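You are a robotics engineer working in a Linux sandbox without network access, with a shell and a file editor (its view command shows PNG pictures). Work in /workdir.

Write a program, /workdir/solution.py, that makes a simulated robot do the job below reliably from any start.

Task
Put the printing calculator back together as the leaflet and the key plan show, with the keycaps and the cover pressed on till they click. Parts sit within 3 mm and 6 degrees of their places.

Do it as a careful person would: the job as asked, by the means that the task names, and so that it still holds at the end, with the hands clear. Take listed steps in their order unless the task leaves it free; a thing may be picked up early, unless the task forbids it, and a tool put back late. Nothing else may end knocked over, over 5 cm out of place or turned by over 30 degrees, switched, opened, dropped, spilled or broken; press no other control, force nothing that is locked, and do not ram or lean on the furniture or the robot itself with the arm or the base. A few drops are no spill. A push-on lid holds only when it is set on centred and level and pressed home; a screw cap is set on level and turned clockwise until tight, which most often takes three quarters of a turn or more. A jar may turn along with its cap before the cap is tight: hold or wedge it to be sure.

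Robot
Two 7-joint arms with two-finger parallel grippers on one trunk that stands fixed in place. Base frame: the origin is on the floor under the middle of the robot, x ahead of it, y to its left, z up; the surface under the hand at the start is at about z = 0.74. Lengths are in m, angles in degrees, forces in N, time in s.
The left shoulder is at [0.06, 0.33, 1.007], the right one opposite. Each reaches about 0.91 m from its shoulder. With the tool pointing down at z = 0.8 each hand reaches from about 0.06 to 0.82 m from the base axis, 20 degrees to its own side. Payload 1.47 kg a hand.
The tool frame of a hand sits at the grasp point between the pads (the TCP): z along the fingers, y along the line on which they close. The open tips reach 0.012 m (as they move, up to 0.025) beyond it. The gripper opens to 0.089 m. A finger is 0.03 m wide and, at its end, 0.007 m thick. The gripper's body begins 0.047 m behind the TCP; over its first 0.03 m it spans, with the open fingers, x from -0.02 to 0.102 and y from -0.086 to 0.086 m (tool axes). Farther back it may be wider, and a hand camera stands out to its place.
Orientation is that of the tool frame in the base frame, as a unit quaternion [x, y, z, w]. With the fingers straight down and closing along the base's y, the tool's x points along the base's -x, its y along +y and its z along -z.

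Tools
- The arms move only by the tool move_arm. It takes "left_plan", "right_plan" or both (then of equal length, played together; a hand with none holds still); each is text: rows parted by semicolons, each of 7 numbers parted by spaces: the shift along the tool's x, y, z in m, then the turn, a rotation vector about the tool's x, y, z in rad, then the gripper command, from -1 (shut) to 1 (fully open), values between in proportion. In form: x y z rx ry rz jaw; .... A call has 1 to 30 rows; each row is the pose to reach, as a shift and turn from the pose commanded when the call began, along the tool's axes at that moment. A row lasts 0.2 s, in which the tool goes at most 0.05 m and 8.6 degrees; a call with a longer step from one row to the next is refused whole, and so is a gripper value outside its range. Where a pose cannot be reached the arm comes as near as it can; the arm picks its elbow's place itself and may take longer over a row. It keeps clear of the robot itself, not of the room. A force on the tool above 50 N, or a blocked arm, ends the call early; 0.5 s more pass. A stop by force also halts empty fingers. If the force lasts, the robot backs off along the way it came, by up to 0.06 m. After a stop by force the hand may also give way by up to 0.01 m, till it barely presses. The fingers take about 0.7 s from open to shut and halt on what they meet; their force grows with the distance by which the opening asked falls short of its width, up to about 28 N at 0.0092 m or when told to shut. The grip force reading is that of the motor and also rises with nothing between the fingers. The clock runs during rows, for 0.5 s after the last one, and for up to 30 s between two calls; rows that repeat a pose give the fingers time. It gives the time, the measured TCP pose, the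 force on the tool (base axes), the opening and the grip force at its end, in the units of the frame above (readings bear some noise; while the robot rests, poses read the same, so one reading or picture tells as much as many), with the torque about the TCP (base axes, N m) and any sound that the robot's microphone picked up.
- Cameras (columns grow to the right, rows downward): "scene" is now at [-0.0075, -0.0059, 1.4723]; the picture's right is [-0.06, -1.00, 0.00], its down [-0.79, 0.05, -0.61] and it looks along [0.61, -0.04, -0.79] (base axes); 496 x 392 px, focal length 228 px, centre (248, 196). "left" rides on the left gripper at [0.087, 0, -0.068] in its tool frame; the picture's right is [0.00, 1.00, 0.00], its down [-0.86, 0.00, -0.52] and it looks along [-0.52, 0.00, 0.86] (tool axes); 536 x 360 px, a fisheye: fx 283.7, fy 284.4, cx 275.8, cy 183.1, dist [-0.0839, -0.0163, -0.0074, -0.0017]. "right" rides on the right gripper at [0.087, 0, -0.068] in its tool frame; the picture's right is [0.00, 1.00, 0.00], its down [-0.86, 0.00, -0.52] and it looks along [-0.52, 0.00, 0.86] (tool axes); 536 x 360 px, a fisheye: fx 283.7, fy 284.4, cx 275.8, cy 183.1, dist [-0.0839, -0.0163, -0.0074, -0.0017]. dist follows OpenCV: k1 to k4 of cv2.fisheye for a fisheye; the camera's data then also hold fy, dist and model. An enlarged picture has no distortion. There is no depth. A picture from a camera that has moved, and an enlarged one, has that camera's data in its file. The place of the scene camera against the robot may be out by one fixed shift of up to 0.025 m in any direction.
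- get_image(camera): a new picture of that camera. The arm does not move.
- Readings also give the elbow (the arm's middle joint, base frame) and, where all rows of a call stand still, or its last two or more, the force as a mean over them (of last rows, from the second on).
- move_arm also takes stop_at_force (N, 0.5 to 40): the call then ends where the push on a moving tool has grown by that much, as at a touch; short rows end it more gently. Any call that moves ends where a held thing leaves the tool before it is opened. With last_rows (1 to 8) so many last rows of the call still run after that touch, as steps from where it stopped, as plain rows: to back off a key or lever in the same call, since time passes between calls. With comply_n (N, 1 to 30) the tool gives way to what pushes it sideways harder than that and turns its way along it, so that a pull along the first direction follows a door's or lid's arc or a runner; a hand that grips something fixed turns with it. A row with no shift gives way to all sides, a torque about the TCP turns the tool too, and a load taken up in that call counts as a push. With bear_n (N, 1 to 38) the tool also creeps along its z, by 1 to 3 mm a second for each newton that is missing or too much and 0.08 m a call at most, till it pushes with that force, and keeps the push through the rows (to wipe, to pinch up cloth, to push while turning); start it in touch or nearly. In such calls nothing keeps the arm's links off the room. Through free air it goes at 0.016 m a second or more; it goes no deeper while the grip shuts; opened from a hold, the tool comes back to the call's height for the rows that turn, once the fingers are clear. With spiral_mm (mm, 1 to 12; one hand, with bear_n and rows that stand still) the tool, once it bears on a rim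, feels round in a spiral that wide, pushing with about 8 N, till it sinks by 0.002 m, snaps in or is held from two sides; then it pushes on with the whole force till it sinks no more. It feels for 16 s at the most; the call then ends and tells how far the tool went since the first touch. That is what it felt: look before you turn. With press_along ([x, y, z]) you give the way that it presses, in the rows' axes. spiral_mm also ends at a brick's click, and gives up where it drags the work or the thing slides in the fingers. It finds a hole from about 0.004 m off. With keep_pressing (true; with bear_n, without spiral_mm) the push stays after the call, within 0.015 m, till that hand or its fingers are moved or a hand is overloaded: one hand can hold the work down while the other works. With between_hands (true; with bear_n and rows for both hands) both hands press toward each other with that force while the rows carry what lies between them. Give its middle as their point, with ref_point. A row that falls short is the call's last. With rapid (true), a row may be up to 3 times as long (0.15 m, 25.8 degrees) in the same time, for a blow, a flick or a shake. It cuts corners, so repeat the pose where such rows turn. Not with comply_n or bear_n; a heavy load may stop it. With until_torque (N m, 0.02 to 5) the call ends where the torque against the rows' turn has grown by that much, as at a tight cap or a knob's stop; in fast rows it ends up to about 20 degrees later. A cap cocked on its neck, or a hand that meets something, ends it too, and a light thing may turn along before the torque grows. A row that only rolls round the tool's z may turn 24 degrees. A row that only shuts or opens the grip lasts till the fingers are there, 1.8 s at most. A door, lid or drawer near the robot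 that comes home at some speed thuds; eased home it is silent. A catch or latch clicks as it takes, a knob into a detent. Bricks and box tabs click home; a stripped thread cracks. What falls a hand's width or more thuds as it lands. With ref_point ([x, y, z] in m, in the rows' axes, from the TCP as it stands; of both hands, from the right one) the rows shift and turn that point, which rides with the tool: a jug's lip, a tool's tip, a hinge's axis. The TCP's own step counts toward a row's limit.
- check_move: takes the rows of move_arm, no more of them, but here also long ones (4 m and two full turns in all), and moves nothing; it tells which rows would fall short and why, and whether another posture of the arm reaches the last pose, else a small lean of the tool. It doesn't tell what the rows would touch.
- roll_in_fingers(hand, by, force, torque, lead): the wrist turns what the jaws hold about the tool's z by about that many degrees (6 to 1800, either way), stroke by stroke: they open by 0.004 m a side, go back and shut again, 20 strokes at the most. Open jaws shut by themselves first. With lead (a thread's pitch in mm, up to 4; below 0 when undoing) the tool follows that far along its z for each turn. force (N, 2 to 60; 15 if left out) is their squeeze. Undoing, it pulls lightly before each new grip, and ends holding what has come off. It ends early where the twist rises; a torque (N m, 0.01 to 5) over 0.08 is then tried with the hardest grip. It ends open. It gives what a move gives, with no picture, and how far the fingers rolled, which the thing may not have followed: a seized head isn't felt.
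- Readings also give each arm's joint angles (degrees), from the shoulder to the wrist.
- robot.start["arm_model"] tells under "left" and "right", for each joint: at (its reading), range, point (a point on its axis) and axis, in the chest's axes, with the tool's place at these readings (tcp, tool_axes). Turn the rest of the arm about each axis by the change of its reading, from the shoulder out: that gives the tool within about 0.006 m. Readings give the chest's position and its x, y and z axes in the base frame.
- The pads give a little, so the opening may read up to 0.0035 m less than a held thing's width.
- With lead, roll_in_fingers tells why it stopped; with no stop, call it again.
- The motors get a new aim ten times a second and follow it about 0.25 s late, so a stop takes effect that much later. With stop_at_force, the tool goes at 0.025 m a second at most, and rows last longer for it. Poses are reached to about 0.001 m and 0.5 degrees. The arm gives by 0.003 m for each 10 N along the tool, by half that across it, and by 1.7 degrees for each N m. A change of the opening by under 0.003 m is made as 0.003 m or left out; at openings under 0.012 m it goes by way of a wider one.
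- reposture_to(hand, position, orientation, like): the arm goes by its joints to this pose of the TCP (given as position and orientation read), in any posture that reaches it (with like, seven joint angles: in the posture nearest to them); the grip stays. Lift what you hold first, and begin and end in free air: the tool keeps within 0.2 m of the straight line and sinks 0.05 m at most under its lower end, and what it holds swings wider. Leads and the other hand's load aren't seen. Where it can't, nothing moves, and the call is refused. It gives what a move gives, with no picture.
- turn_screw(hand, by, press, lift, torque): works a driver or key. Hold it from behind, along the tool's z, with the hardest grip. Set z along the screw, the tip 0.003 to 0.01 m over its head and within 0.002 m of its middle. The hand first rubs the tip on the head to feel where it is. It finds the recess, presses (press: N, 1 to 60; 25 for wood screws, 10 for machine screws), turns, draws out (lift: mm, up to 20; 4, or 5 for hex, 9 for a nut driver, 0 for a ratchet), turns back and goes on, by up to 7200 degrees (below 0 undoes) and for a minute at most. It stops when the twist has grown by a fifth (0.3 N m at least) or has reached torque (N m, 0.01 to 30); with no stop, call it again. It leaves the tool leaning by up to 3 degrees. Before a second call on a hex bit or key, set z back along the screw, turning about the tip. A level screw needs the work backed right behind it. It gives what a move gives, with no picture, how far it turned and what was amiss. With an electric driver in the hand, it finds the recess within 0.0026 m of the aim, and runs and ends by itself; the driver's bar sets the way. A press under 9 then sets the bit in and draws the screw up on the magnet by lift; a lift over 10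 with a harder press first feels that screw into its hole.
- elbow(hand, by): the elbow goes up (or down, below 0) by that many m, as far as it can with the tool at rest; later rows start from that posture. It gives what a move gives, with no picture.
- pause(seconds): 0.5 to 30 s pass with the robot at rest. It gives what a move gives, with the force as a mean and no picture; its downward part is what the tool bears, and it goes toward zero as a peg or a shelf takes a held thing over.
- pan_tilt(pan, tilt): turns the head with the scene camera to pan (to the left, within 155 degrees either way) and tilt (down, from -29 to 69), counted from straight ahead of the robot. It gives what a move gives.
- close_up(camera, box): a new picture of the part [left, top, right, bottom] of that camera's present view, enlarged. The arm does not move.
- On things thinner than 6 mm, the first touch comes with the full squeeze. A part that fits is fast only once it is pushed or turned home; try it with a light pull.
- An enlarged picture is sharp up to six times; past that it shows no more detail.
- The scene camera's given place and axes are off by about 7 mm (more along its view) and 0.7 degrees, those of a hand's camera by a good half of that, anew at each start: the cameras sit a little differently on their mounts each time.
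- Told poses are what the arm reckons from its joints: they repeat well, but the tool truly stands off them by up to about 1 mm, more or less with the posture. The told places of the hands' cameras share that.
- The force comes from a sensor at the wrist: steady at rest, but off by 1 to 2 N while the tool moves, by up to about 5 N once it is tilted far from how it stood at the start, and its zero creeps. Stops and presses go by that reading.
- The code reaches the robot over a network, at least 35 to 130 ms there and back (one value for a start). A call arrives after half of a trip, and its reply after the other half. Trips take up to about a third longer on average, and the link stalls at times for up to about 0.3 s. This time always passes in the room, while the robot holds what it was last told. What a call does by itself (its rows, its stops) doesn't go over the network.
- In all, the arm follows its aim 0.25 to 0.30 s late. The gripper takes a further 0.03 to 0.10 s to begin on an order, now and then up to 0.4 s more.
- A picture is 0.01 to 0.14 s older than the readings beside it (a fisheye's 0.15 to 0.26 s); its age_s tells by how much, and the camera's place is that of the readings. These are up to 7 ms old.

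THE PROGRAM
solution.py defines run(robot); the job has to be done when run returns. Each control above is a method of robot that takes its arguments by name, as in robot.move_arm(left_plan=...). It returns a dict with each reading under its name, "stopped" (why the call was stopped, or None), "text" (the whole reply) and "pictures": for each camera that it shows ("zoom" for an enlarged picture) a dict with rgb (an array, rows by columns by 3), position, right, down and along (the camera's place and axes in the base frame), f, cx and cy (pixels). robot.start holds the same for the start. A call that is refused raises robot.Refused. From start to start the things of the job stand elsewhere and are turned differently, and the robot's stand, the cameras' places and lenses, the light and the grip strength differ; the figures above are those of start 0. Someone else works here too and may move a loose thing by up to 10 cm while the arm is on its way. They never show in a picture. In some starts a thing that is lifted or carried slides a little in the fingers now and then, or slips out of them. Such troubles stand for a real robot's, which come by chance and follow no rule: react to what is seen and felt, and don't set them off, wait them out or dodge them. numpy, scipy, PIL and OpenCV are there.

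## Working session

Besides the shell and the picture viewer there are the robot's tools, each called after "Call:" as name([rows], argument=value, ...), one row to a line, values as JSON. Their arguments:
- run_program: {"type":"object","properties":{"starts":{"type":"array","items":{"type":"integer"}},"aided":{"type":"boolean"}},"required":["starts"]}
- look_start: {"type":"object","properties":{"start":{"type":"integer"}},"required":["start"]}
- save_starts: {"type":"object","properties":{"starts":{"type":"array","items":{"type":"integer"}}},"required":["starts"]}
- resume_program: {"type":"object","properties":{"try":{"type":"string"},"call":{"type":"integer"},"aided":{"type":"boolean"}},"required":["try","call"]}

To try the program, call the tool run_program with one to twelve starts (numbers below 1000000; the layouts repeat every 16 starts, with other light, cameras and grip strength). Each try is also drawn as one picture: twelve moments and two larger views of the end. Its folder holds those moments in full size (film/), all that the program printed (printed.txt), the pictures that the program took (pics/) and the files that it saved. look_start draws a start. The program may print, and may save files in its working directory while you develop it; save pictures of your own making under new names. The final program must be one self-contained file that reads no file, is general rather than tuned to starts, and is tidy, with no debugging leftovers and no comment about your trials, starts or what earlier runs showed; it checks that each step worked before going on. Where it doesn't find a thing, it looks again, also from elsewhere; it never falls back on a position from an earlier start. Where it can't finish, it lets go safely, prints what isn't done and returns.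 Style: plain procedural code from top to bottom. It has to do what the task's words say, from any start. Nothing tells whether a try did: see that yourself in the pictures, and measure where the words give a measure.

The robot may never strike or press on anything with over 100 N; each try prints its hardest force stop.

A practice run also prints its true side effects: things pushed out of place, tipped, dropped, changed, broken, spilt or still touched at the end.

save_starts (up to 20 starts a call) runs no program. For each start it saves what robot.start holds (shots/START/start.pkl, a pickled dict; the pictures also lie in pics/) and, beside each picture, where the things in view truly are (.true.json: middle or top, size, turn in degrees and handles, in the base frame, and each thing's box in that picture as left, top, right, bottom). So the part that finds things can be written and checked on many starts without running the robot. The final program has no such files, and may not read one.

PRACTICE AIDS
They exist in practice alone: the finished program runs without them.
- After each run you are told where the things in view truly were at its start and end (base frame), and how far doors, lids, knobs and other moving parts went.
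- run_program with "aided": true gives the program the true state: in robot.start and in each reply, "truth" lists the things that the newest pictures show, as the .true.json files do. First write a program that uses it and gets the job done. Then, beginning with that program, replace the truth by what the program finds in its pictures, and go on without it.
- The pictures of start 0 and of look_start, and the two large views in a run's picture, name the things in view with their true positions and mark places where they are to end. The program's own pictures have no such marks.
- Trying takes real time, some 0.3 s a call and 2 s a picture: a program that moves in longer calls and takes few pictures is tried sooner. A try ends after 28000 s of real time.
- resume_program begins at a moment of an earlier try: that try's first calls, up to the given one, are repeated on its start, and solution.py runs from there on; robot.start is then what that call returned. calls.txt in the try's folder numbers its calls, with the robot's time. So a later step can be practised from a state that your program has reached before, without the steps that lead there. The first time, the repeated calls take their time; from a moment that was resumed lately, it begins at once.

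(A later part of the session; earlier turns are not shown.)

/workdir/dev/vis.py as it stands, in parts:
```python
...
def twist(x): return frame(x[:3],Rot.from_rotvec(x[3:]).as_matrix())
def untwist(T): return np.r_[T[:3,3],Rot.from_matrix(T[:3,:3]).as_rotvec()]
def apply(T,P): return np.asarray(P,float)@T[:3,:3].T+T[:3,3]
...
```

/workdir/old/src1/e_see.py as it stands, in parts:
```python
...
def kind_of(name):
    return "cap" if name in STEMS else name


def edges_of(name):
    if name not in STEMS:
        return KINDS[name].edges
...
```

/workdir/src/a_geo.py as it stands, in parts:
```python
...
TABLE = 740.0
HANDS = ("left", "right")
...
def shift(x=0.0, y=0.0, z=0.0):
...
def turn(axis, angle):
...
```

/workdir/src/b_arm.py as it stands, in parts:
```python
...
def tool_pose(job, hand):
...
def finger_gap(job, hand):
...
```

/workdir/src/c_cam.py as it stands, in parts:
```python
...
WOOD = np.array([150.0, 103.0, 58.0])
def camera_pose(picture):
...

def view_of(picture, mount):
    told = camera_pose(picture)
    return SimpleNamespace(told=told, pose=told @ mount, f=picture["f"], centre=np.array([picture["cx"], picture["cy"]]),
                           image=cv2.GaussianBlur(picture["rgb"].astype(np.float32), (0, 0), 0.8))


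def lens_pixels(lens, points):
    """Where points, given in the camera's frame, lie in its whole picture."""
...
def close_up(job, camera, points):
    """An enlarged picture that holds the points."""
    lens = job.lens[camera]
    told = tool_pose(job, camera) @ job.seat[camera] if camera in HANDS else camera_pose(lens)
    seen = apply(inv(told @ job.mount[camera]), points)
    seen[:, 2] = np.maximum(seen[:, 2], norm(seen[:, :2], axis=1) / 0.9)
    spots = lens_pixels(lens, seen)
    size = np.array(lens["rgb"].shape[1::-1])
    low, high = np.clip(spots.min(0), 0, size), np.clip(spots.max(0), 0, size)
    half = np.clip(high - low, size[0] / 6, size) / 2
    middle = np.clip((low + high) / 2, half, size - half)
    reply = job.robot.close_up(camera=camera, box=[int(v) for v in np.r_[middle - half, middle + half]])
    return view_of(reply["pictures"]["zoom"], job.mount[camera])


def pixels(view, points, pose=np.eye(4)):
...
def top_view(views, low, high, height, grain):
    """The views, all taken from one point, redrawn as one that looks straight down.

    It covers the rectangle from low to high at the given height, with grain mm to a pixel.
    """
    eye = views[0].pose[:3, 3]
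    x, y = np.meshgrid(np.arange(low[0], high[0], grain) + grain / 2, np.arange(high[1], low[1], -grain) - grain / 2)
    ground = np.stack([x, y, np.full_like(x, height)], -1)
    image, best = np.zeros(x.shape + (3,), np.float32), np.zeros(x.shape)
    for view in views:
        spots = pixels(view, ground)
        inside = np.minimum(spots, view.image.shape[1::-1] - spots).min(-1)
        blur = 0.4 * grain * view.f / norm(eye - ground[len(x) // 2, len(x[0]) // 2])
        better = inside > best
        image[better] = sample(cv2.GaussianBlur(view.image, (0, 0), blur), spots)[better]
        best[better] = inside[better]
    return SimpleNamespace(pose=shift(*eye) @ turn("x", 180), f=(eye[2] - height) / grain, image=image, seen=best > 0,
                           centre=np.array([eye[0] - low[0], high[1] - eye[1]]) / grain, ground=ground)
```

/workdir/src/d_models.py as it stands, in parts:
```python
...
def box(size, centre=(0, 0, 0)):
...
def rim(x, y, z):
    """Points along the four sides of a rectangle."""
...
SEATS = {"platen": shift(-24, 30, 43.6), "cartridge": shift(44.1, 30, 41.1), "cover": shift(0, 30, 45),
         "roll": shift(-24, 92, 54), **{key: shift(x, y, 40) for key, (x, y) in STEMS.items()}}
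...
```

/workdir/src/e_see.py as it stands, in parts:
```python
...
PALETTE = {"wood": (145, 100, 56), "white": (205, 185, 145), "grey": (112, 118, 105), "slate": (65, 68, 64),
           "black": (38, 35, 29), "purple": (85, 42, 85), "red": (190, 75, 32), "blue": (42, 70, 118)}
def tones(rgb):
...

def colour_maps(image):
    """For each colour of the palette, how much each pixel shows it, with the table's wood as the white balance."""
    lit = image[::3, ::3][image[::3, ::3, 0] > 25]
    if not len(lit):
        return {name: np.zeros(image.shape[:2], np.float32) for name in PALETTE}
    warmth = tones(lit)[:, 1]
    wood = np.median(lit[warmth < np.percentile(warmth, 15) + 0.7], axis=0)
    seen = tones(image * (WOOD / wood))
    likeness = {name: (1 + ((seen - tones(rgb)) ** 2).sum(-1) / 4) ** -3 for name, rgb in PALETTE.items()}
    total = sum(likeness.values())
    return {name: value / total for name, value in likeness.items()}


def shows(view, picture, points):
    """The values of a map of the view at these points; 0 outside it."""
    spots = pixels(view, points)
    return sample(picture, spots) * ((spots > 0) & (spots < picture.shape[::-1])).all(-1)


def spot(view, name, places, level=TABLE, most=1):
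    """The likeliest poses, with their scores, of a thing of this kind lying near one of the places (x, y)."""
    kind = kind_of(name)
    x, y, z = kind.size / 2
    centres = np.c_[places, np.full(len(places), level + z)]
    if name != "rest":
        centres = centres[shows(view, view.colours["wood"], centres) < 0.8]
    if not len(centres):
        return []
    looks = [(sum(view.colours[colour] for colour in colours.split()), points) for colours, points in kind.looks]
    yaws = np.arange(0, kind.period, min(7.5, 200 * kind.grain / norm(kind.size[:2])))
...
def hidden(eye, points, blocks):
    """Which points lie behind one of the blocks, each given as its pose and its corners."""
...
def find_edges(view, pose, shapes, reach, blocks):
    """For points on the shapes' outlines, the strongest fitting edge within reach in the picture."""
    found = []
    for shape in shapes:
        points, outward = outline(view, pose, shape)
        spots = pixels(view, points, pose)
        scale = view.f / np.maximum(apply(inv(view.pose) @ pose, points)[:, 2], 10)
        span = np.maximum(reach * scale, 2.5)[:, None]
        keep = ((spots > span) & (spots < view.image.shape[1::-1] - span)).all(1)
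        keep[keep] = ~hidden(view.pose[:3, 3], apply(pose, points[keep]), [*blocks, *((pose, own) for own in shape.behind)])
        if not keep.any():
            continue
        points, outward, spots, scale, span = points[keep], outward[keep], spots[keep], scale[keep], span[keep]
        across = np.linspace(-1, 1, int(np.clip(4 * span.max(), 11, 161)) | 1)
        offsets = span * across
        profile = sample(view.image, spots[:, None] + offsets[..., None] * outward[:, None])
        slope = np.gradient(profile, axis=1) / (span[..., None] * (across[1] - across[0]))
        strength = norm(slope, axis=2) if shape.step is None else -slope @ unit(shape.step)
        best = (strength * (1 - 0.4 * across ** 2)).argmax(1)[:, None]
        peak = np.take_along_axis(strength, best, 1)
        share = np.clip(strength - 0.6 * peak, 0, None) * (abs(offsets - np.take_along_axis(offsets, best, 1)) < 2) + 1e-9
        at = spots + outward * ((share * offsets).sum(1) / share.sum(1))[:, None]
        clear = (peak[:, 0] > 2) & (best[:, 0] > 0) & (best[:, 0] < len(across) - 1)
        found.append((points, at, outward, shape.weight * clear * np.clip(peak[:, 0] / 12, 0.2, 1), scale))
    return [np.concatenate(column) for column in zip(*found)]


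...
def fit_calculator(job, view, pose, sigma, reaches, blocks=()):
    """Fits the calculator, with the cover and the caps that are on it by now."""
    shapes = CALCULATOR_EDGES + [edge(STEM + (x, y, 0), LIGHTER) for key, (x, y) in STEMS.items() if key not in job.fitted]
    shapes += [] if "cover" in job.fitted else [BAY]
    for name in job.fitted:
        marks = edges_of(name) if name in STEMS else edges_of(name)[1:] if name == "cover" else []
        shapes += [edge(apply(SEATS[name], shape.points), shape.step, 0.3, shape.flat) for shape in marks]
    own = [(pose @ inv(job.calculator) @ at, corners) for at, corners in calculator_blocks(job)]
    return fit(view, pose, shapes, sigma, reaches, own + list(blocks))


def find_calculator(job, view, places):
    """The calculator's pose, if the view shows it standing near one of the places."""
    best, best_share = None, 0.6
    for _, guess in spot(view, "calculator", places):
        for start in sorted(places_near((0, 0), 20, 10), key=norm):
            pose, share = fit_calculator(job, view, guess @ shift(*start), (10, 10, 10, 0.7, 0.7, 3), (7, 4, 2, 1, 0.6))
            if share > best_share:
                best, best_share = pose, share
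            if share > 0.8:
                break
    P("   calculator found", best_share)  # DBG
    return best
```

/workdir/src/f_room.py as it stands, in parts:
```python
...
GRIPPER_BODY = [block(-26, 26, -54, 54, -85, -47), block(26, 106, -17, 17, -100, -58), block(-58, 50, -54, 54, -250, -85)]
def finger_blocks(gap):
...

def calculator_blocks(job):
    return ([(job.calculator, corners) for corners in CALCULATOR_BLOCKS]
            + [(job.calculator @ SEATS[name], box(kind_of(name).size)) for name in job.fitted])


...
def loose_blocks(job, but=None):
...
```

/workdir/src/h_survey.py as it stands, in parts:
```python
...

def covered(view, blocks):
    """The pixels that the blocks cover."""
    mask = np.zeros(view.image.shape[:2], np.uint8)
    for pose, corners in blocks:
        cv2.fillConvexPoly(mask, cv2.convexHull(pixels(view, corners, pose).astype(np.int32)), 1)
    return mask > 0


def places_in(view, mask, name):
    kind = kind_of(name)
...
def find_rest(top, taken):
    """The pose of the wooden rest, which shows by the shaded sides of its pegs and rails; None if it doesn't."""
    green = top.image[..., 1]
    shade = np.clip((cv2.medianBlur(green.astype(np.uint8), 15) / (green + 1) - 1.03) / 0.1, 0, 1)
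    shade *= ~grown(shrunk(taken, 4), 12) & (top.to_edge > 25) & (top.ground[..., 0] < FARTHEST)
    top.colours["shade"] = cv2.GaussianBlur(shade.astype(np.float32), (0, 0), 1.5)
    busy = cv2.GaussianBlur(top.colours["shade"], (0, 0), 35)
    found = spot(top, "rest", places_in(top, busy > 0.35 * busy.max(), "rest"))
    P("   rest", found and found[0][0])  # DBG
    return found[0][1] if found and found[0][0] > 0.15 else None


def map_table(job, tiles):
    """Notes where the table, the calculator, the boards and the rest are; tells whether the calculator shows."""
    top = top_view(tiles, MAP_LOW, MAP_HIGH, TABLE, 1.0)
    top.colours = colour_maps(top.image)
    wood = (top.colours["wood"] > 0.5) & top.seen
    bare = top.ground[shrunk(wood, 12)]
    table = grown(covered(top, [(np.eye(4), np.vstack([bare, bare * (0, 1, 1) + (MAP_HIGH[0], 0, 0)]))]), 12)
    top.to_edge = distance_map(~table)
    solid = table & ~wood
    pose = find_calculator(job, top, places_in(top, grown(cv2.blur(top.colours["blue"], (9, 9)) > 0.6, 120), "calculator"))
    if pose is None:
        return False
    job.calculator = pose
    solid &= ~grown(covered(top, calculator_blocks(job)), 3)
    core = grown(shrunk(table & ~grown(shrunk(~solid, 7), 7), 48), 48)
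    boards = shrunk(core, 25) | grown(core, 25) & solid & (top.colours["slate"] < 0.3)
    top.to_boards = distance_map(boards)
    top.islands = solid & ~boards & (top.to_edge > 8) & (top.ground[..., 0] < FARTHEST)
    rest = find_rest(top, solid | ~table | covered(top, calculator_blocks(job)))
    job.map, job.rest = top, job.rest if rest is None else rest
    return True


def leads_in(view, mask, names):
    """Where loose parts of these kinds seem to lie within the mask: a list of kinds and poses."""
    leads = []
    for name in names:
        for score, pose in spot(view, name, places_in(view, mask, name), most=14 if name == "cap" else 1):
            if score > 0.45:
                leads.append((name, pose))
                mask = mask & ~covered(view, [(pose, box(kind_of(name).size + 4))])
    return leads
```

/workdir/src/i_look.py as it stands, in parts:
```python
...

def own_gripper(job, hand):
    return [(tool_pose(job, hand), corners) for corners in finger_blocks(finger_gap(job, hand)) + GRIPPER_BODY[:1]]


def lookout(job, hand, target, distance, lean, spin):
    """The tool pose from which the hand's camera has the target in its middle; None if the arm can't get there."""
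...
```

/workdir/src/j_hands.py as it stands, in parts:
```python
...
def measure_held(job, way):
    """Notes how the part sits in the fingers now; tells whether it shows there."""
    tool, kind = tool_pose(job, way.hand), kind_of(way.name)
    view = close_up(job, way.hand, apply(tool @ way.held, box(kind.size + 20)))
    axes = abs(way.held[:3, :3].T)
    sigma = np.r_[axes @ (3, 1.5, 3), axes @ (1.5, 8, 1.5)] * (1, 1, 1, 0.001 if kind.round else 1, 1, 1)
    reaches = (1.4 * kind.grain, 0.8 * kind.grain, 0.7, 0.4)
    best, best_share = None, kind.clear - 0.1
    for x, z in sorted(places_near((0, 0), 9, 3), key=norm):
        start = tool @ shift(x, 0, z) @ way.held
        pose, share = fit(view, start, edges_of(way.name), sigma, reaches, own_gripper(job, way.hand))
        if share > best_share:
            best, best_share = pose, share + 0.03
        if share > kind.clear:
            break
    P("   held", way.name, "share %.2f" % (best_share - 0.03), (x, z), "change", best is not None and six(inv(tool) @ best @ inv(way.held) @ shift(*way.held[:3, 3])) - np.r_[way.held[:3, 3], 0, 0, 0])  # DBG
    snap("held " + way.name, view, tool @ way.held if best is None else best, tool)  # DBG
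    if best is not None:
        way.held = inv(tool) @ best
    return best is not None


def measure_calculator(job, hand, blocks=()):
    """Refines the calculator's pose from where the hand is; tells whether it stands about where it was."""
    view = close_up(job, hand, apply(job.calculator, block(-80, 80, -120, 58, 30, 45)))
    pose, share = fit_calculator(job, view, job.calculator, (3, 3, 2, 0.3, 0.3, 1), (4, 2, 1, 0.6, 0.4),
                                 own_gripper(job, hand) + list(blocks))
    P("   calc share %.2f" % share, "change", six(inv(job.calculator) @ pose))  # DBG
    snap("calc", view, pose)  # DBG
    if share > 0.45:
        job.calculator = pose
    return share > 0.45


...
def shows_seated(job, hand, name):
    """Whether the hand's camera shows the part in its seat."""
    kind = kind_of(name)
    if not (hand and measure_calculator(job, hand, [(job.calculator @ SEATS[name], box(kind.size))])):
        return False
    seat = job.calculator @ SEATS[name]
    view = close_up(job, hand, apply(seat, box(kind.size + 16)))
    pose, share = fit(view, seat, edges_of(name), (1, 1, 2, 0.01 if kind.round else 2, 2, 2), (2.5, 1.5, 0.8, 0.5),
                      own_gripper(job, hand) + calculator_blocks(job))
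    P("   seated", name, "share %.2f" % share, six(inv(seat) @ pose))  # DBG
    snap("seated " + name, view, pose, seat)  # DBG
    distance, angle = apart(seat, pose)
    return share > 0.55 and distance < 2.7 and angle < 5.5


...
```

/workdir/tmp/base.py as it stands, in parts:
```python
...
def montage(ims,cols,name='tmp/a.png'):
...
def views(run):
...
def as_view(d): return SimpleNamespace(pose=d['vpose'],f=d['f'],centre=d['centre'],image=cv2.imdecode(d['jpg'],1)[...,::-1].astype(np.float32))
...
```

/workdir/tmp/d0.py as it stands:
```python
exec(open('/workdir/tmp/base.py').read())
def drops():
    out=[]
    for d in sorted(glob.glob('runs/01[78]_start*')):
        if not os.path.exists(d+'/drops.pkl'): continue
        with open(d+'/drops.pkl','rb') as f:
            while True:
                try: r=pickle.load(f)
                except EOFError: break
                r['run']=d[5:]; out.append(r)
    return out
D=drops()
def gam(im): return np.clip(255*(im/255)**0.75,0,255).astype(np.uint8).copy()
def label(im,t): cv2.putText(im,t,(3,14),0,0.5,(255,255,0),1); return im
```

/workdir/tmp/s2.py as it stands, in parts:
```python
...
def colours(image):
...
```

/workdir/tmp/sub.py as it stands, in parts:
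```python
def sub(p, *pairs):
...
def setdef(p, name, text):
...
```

View /workdir/tmp/a.png

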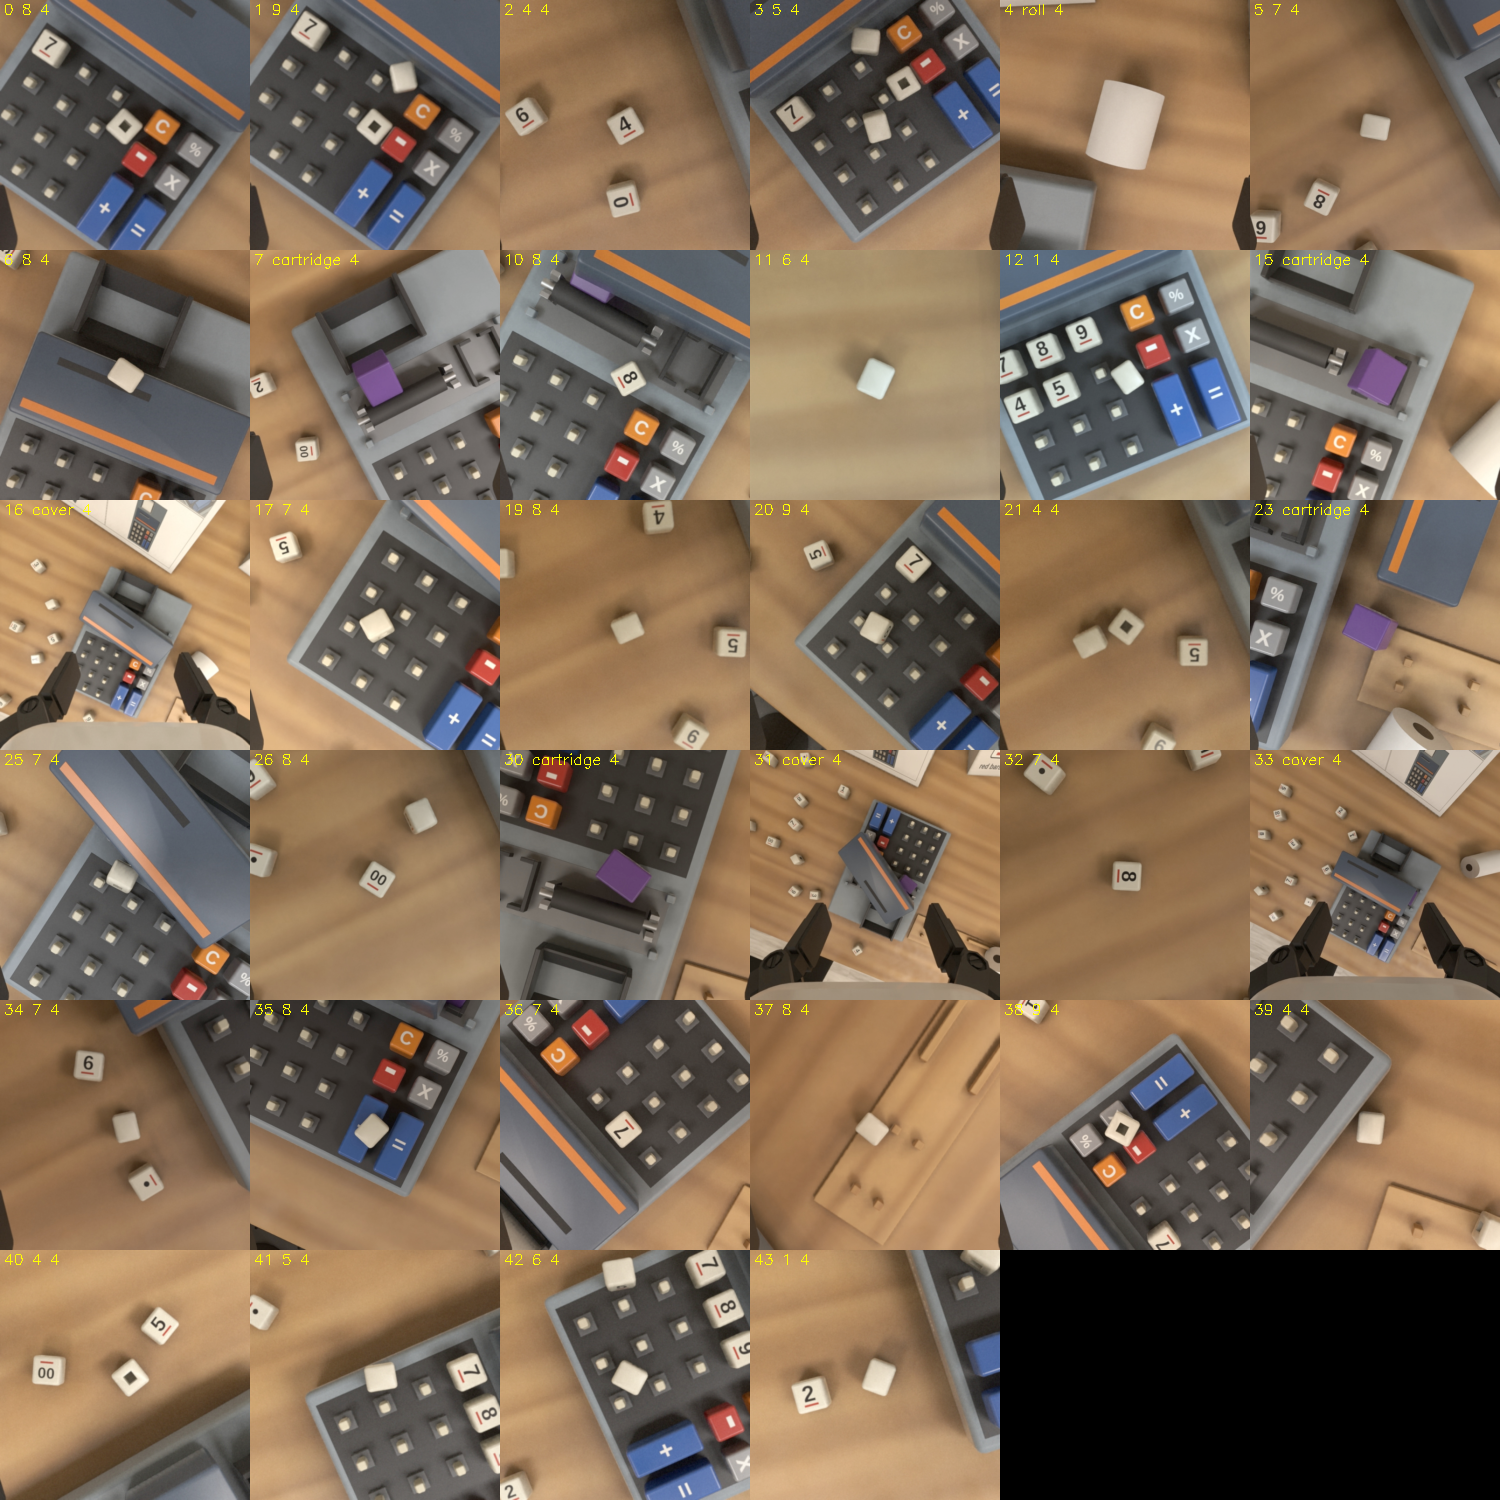

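```bash
cd /workdir; cat > tmp/d2.py <<'EOF'
exec(open('/workdir/tmp/d0.py').read())
ims=[]
for i in map(int,sys.argv[1].split(',')):
    r=D[i]; v=as_view(r['wide'][0]); c=r['calculator'][:2,3]
    top=top_view([v],c-150,c+150,TABLE+40,1.0); m=colour_maps(top.image)
    ims.append(label(gam(top.image),'%d %s'%(i,r['name'])))
    ims.append(np.dstack([m['white']+m['red']+0.5*m['purple'],m['white']+0.4*m['grey'],m['white']+m['purple']+0.6*m['black']])*255)
montage(ims,6)
EOF
python tmp/d2.py 0,6,7,12,13,14,16,18,20,27,28,31,35,38,42
```

```text
(no output)
```

View /workdir/tmp/a.png

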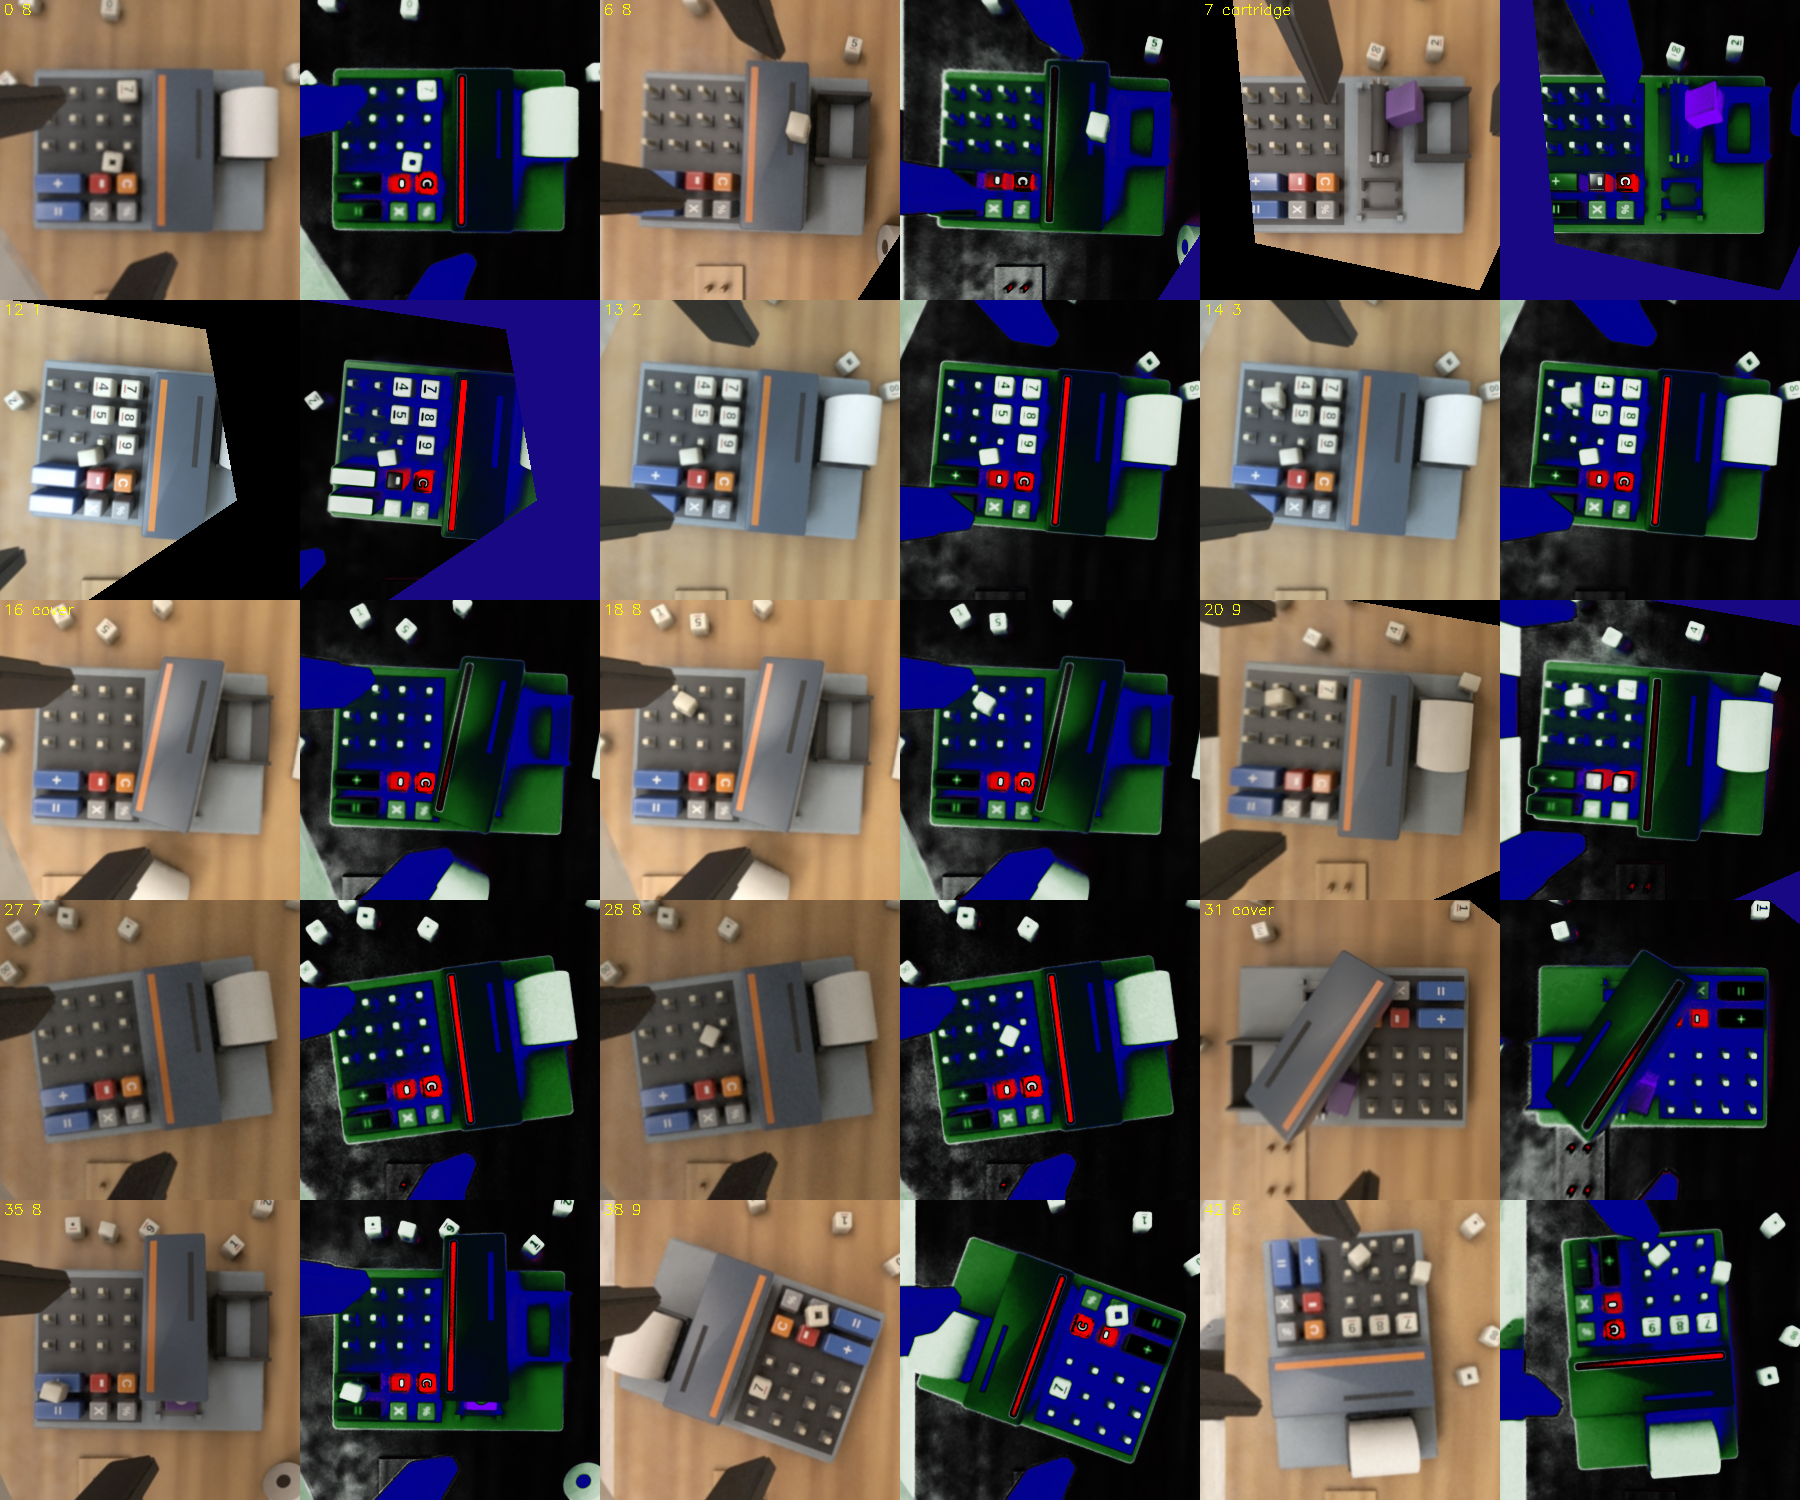

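```bash
cd /workdir; python - <<'EOF'
exec(open('tmp/sub.py').read())
# ---- views carry the gripper that hides part of them
sub('c_cam.py','''def view_of(picture, mount):
    told = camera_pose(picture)
    return SimpleNamespace(told=told, pose=told @ mount, f=picture["f"], centre=np.array([picture["cx"], picture["cy"]]),
                           image=cv2.GaussianBlur(picture["rgb"].astype(np.float32), (0, 0), 0.8))


''','',
'''    """An enlarged picture that holds the points."""''','''    """An enlarged picture that holds the points, with the camera's pose and the blocks of the gripper in front of it."""''',
'''    return view_of(reply["pictures"]["zoom"], job.mount[camera])
''','''    picture = reply["pictures"]["zoom"]
    return SimpleNamespace(told=camera_pose(picture), pose=camera_pose(picture) @ job.mount[camera], f=picture["f"],
                           centre=np.array([picture["cx"], picture["cy"]]),
                           image=cv2.GaussianBlur(picture["rgb"].astype(np.float32), (0, 0), 0.8),
                           gripper=own_gripper(job, camera) if camera in HANDS else [])
''',
'''centre=np.array([eye[0] - low[0], high[1] - eye[1]]) / grain, ground=ground)''',
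'''centre=np.array([eye[0] - low[0], high[1] - eye[1]]) / grain, ground=ground,
                           gripper=views[0].gripper, colours=colour_maps(image))''')
sub('h_survey.py','''    top.colours = colour_maps(top.image)
''','','''def covered(view, blocks):
    """The pixels that the blocks cover."""
    mask = np.zeros(view.image.shape[:2], np.uint8)
    for pose, corners in blocks:
        cv2.fillConvexPoly(mask, cv2.convexHull(pixels(view, corners, pose).astype(np.int32)), 1)
    return mask > 0


''','',
'spot(top, "rest"','spot([top], "rest"','spot(view, name, places_in','spot([view], name, places_in')
sub('i_look.py','''def own_gripper(job, hand):
    return [(tool_pose(job, hand), corners) for corners in finger_blocks(finger_gap(job, hand)) + GRIPPER_BODY[:1]]


''','')
sub('f_room.py','''def calculator_blocks(job):''','''def own_gripper(job, hand):
    return [(tool_pose(job, hand), corners) for corners in finger_blocks(finger_gap(job, hand)) + GRIPPER_BODY[:1]]


def calculator_blocks(job):''')

setdef('e_see.py','colour_maps','''
def colour_maps(image):
    """For each colour of the palette, how much each pixel shows it, with the table's wood as the white balance."""
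    lit = image[::3, ::3][image[::3, ::3, 0] > 25]
    wood = WOOD
    if len(lit):
        warmth = tones(lit)[:, 1]
        wood = np.median(lit[warmth < np.percentile(warmth, 15) + 0.7], axis=0)
    seen = tones(image * (WOOD / wood))
    likeness = {name: (1 + ((seen - tones(rgb)) ** 2).sum(-1) / 4) ** -3 for name, rgb in PALETTE.items()}
    total = sum(likeness.values())
    return {name: value / total for name, value in {**likeness, "ground": likeness["wood"]}.items()}


def covered(view, blocks):
    """The pixels that the blocks cover."""
    mask = np.zeros(view.image.shape[:2], np.uint8)
    for pose, corners in blocks:
        cv2.fillConvexPoly(mask, cv2.convexHull(pixels(view, corners, pose).astype(np.int32)), 1)
    return mask > 0


def clutter_maps(job, view, name):
    """Colour maps for a part that may lie on anything: known parts are blanked, and all other colours are ground."""
    known = [(job.calculator @ SEATS[other], box(kind_of(other).size)) for other in job.fitted if other != "cover"]
    unknown = ~covered(view, known + loose_blocks(job, but=name) + view.gripper)
    maps = {colour: picture * unknown * (colour != "grey") for colour, picture in colour_maps(view.image).items()}
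    return {**maps, "ground": 1 - sum(maps[colour] for colour in kind_of(name).looks[0][0].split())}
''')
setdef('e_see.py','spot','''
def spot(views, name, places, lifts=(0,), most=1):
    """The likeliest poses, with their scores, of a thing of this kind near one of the places (x, y).

    lifts are the heights above the table at which it may lie.
    """
    kind = kind_of(name)
    x, y, z = kind.size / 2
    centres = np.vstack([np.c_[places, np.full(len(places), TABLE + lift + z)] for lift in lifts])
    if name != "rest":
        centres = centres[shows(views[0], views[0].colours["wood"], centres) < 0.8]
    if not len(centres):
        return []
    yaws = np.arange(0, kind.period, min(7.5, 200 * kind.grain / norm(kind.size[:2])))
    scores = np.zeros((len(yaws), len(centres)))
    for view in views:
        looks = [(sum(view.colours[colour] for colour in colours.split()), points) for colours, points in kind.looks]
        for score, yaw in zip(scores, yaws):
            shares = [shows(view, picture, centres[:, None] + apply(turn("z", yaw), points)).mean(1) for picture, points in looks]
            if z:
                around = [apply(turn("z", yaw), rim(x + 2 * kind.grain, y + 2 * kind.grain, at)) for at in (-z, z)]
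                shares.append(shows(view, view.colours["ground"], centres[:, None, None] + around).max(1).mean(1))
            score += np.prod(np.add(shares, 0.05), axis=0) / len(views)
    found = []
    while len(found) < most and scores.max() > 0.1:
        i, j = np.unravel_index(scores.argmax(), scores.shape)
        found.append((scores[i, j], shift(*centres[j]) @ turn("z", yaws[i])))
        scores[:, norm(centres - centres[j], axis=1) < max(1.9 * y, x)] = 0
    return found
''')
sub('e_see.py','''        keep[keep] = ~hidden(view.pose[:3, 3], apply(pose, points[keep]), [*blocks, *((pose, own) for own in shape.behind)])
''','''        in_front = [*blocks, *view.gripper, *((pose, own) for own in shape.behind)]
        keep[keep] = ~hidden(view.pose[:3, 3], apply(pose, points[keep]), in_front)
''','''    return [np.concatenate(column) for column in zip(*found)]
''','''    return [np.concatenate(column) for column in zip(*found)]
''','''    return fit(view, pose, shapes, sigma, reaches, own + list(blocks))''','''    return fit([view], pose, shapes, sigma, reaches, own + list(blocks))''',
'spot(view, "calculator", places)','spot([view], "calculator", places)')
setdef('e_see.py','fit','''
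def misses(sightings, pose):
    """By how many pixels the outlines' points lie outside the edges that were found for them."""
    return np.concatenate([((pixels(view, points, pose) - at) * outward).sum(1) for view, points, at, outward, *_ in sightings])


def fit(views, pose, shapes, sigma, reaches, blocks=()):
    """Refines a pose till the shapes' outlines lie on the views' edges; also gives the share of them that does.

    sigma tells how far the pose may be off, along and about its own axes.
    """
    prior, trust = pose, np.array(sigma, float) ** -2
    for reach in reaches:
        sightings = [(view, *found) for view in views if (found := find_edges(view, pose, shapes, reach, blocks))]
        if sum(np.count_nonzero(weight) for *_, weight, _ in sightings) < 8:
            return pose, 0.0
        weight, scale = np.hstack([sighting[4:] for sighting in sightings])
        for tolerance in (0.5, 0.5, 0.2, 0.2, 0.2):
            miss = misses(sightings, pose)
            slope = np.stack([misses(sightings, pose @ twist(step)) - miss for step in np.eye(6) * 0.01], 1) / 0.01
            noise = np.maximum(reach * scale * tolerance, 0.7)
            count = weight / (1 + (miss / noise) ** 2) ** 2 / noise ** 2 / 10
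            pull = slope.T @ (count * miss) + trust * untwist(inv(prior) @ pose)
            pose = pose @ twist(-np.linalg.solve(slope.T @ (count[:, None] * slope) + np.diag(trust), pull))
    return pose, np.mean((weight > 0) & (abs(miss) < np.maximum(1.2, 0.3 * scale)))
''')
sub('j_hands.py','''fit(view, start, edges_of(way.name), sigma, reaches, own_gripper(job, way.hand))''','''fit([view], start, edges_of(way.name), sigma, reaches)''',
'''(4, 2, 1, 0.6, 0.4),
                                 own_gripper(job, hand) + list(blocks))''','''(4, 2, 1, 0.6, 0.4), blocks)''',
'''fit(view, seat, edges_of(name), (1, 1, 2, 0.01 if kind.round else 2, 2, 2), (2.5, 1.5, 0.8, 0.5),
                      own_gripper(job, hand) + calculator_blocks(job))''','''fit([view], seat, edges_of(name), (1, 1, 2, 0.01 if kind.round else 2, 2, 2), (2.5, 1.5, 0.8, 0.5),
                      calculator_blocks(job))''')
EOF
grep -n "own_gripper\|spot(\|fit(" src/*.py
```

```text
src/c_cam.py:36:                           gripper=own_gripper(job, camera) if camera in HANDS else [])
src/e_see.py:47:def spot(views, name, places, lifts=(0,), most=1):
src/e_see.py:141:def fit(views, pose, shapes, sigma, reaches, blocks=()):
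src/e_see.py:200:    return fit([view], pose, shapes, sigma, reaches, own + list(blocks))
src/e_see.py:206:    for _, guess in spot([view], "calculator", places):
src/f_room.py:26:def own_gripper(job, hand):
src/h_survey.py:41:    found = spot([top], "rest", places_in(top, busy > 0.35 * busy.max(), "rest"))
src/h_survey.py:72:        for score, pose in spot([view], name, places_in(view, mask, name), most=14 if name == "cap" else 1):
src/i_look.py:88:            pose, share = fit(view, start, kind.edges, sigma, (3 * kind.grain, 1.5 * kind.grain, 1.5, 0.8, 0.5), blocks)
src/i_look.py:101:    found = spot(view, name, places_near(guess[:2, 3], within, kind.grain))
src/i_look.py:106:    pose, share = fit_loose(view, name, guess, found[0][1], own_gripper(job, hand) + obstacles(job))
src/i_look.py:190:            known = calculator_blocks(job) + loose_blocks(job) + own_gripper(job, hand)
src/j_hands.py:99:        pose, share = fit([view], start, edges_of(way.name), sigma, reaches)
src/j_hands.py:198:    pose, share = fit([view], seat, edges_of(name), (1, 1, 2, 0.01 if kind.round else 2, 2, 2), (2.5, 1.5, 0.8, 0.5),
```

```bash
cd /workdir && ls && wc -l src/*.py && cat build.sh
```

```text
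build.sh
dev
old
pics
runs
shots
solution.py
src
start0
tmp
   70 src/a_geo.py
   97 src/b_arm.py
   71 src/c_cam.py
  185 src/d_models.py
  216 src/e_see.py
  119 src/f_room.py
  131 src/g_plan.py
   78 src/h_survey.py
  198 src/i_look.py
  214 src/j_hands.py
  184 src/k_run.py
 1563 total
#!/bin/bash
# build.sh [final] : concatenates src into solution.py
cd /workdir
if [ "$1" = final ]; then cat src/[a-w]_*.py | grep -v '# DBG$' > solution.py; else cat src/[a-w]_*.py dev/dbg.py > solution.py; fi
python -c "compile(open('solution.py').read(),'s','exec')" && wc -l solution.py
```

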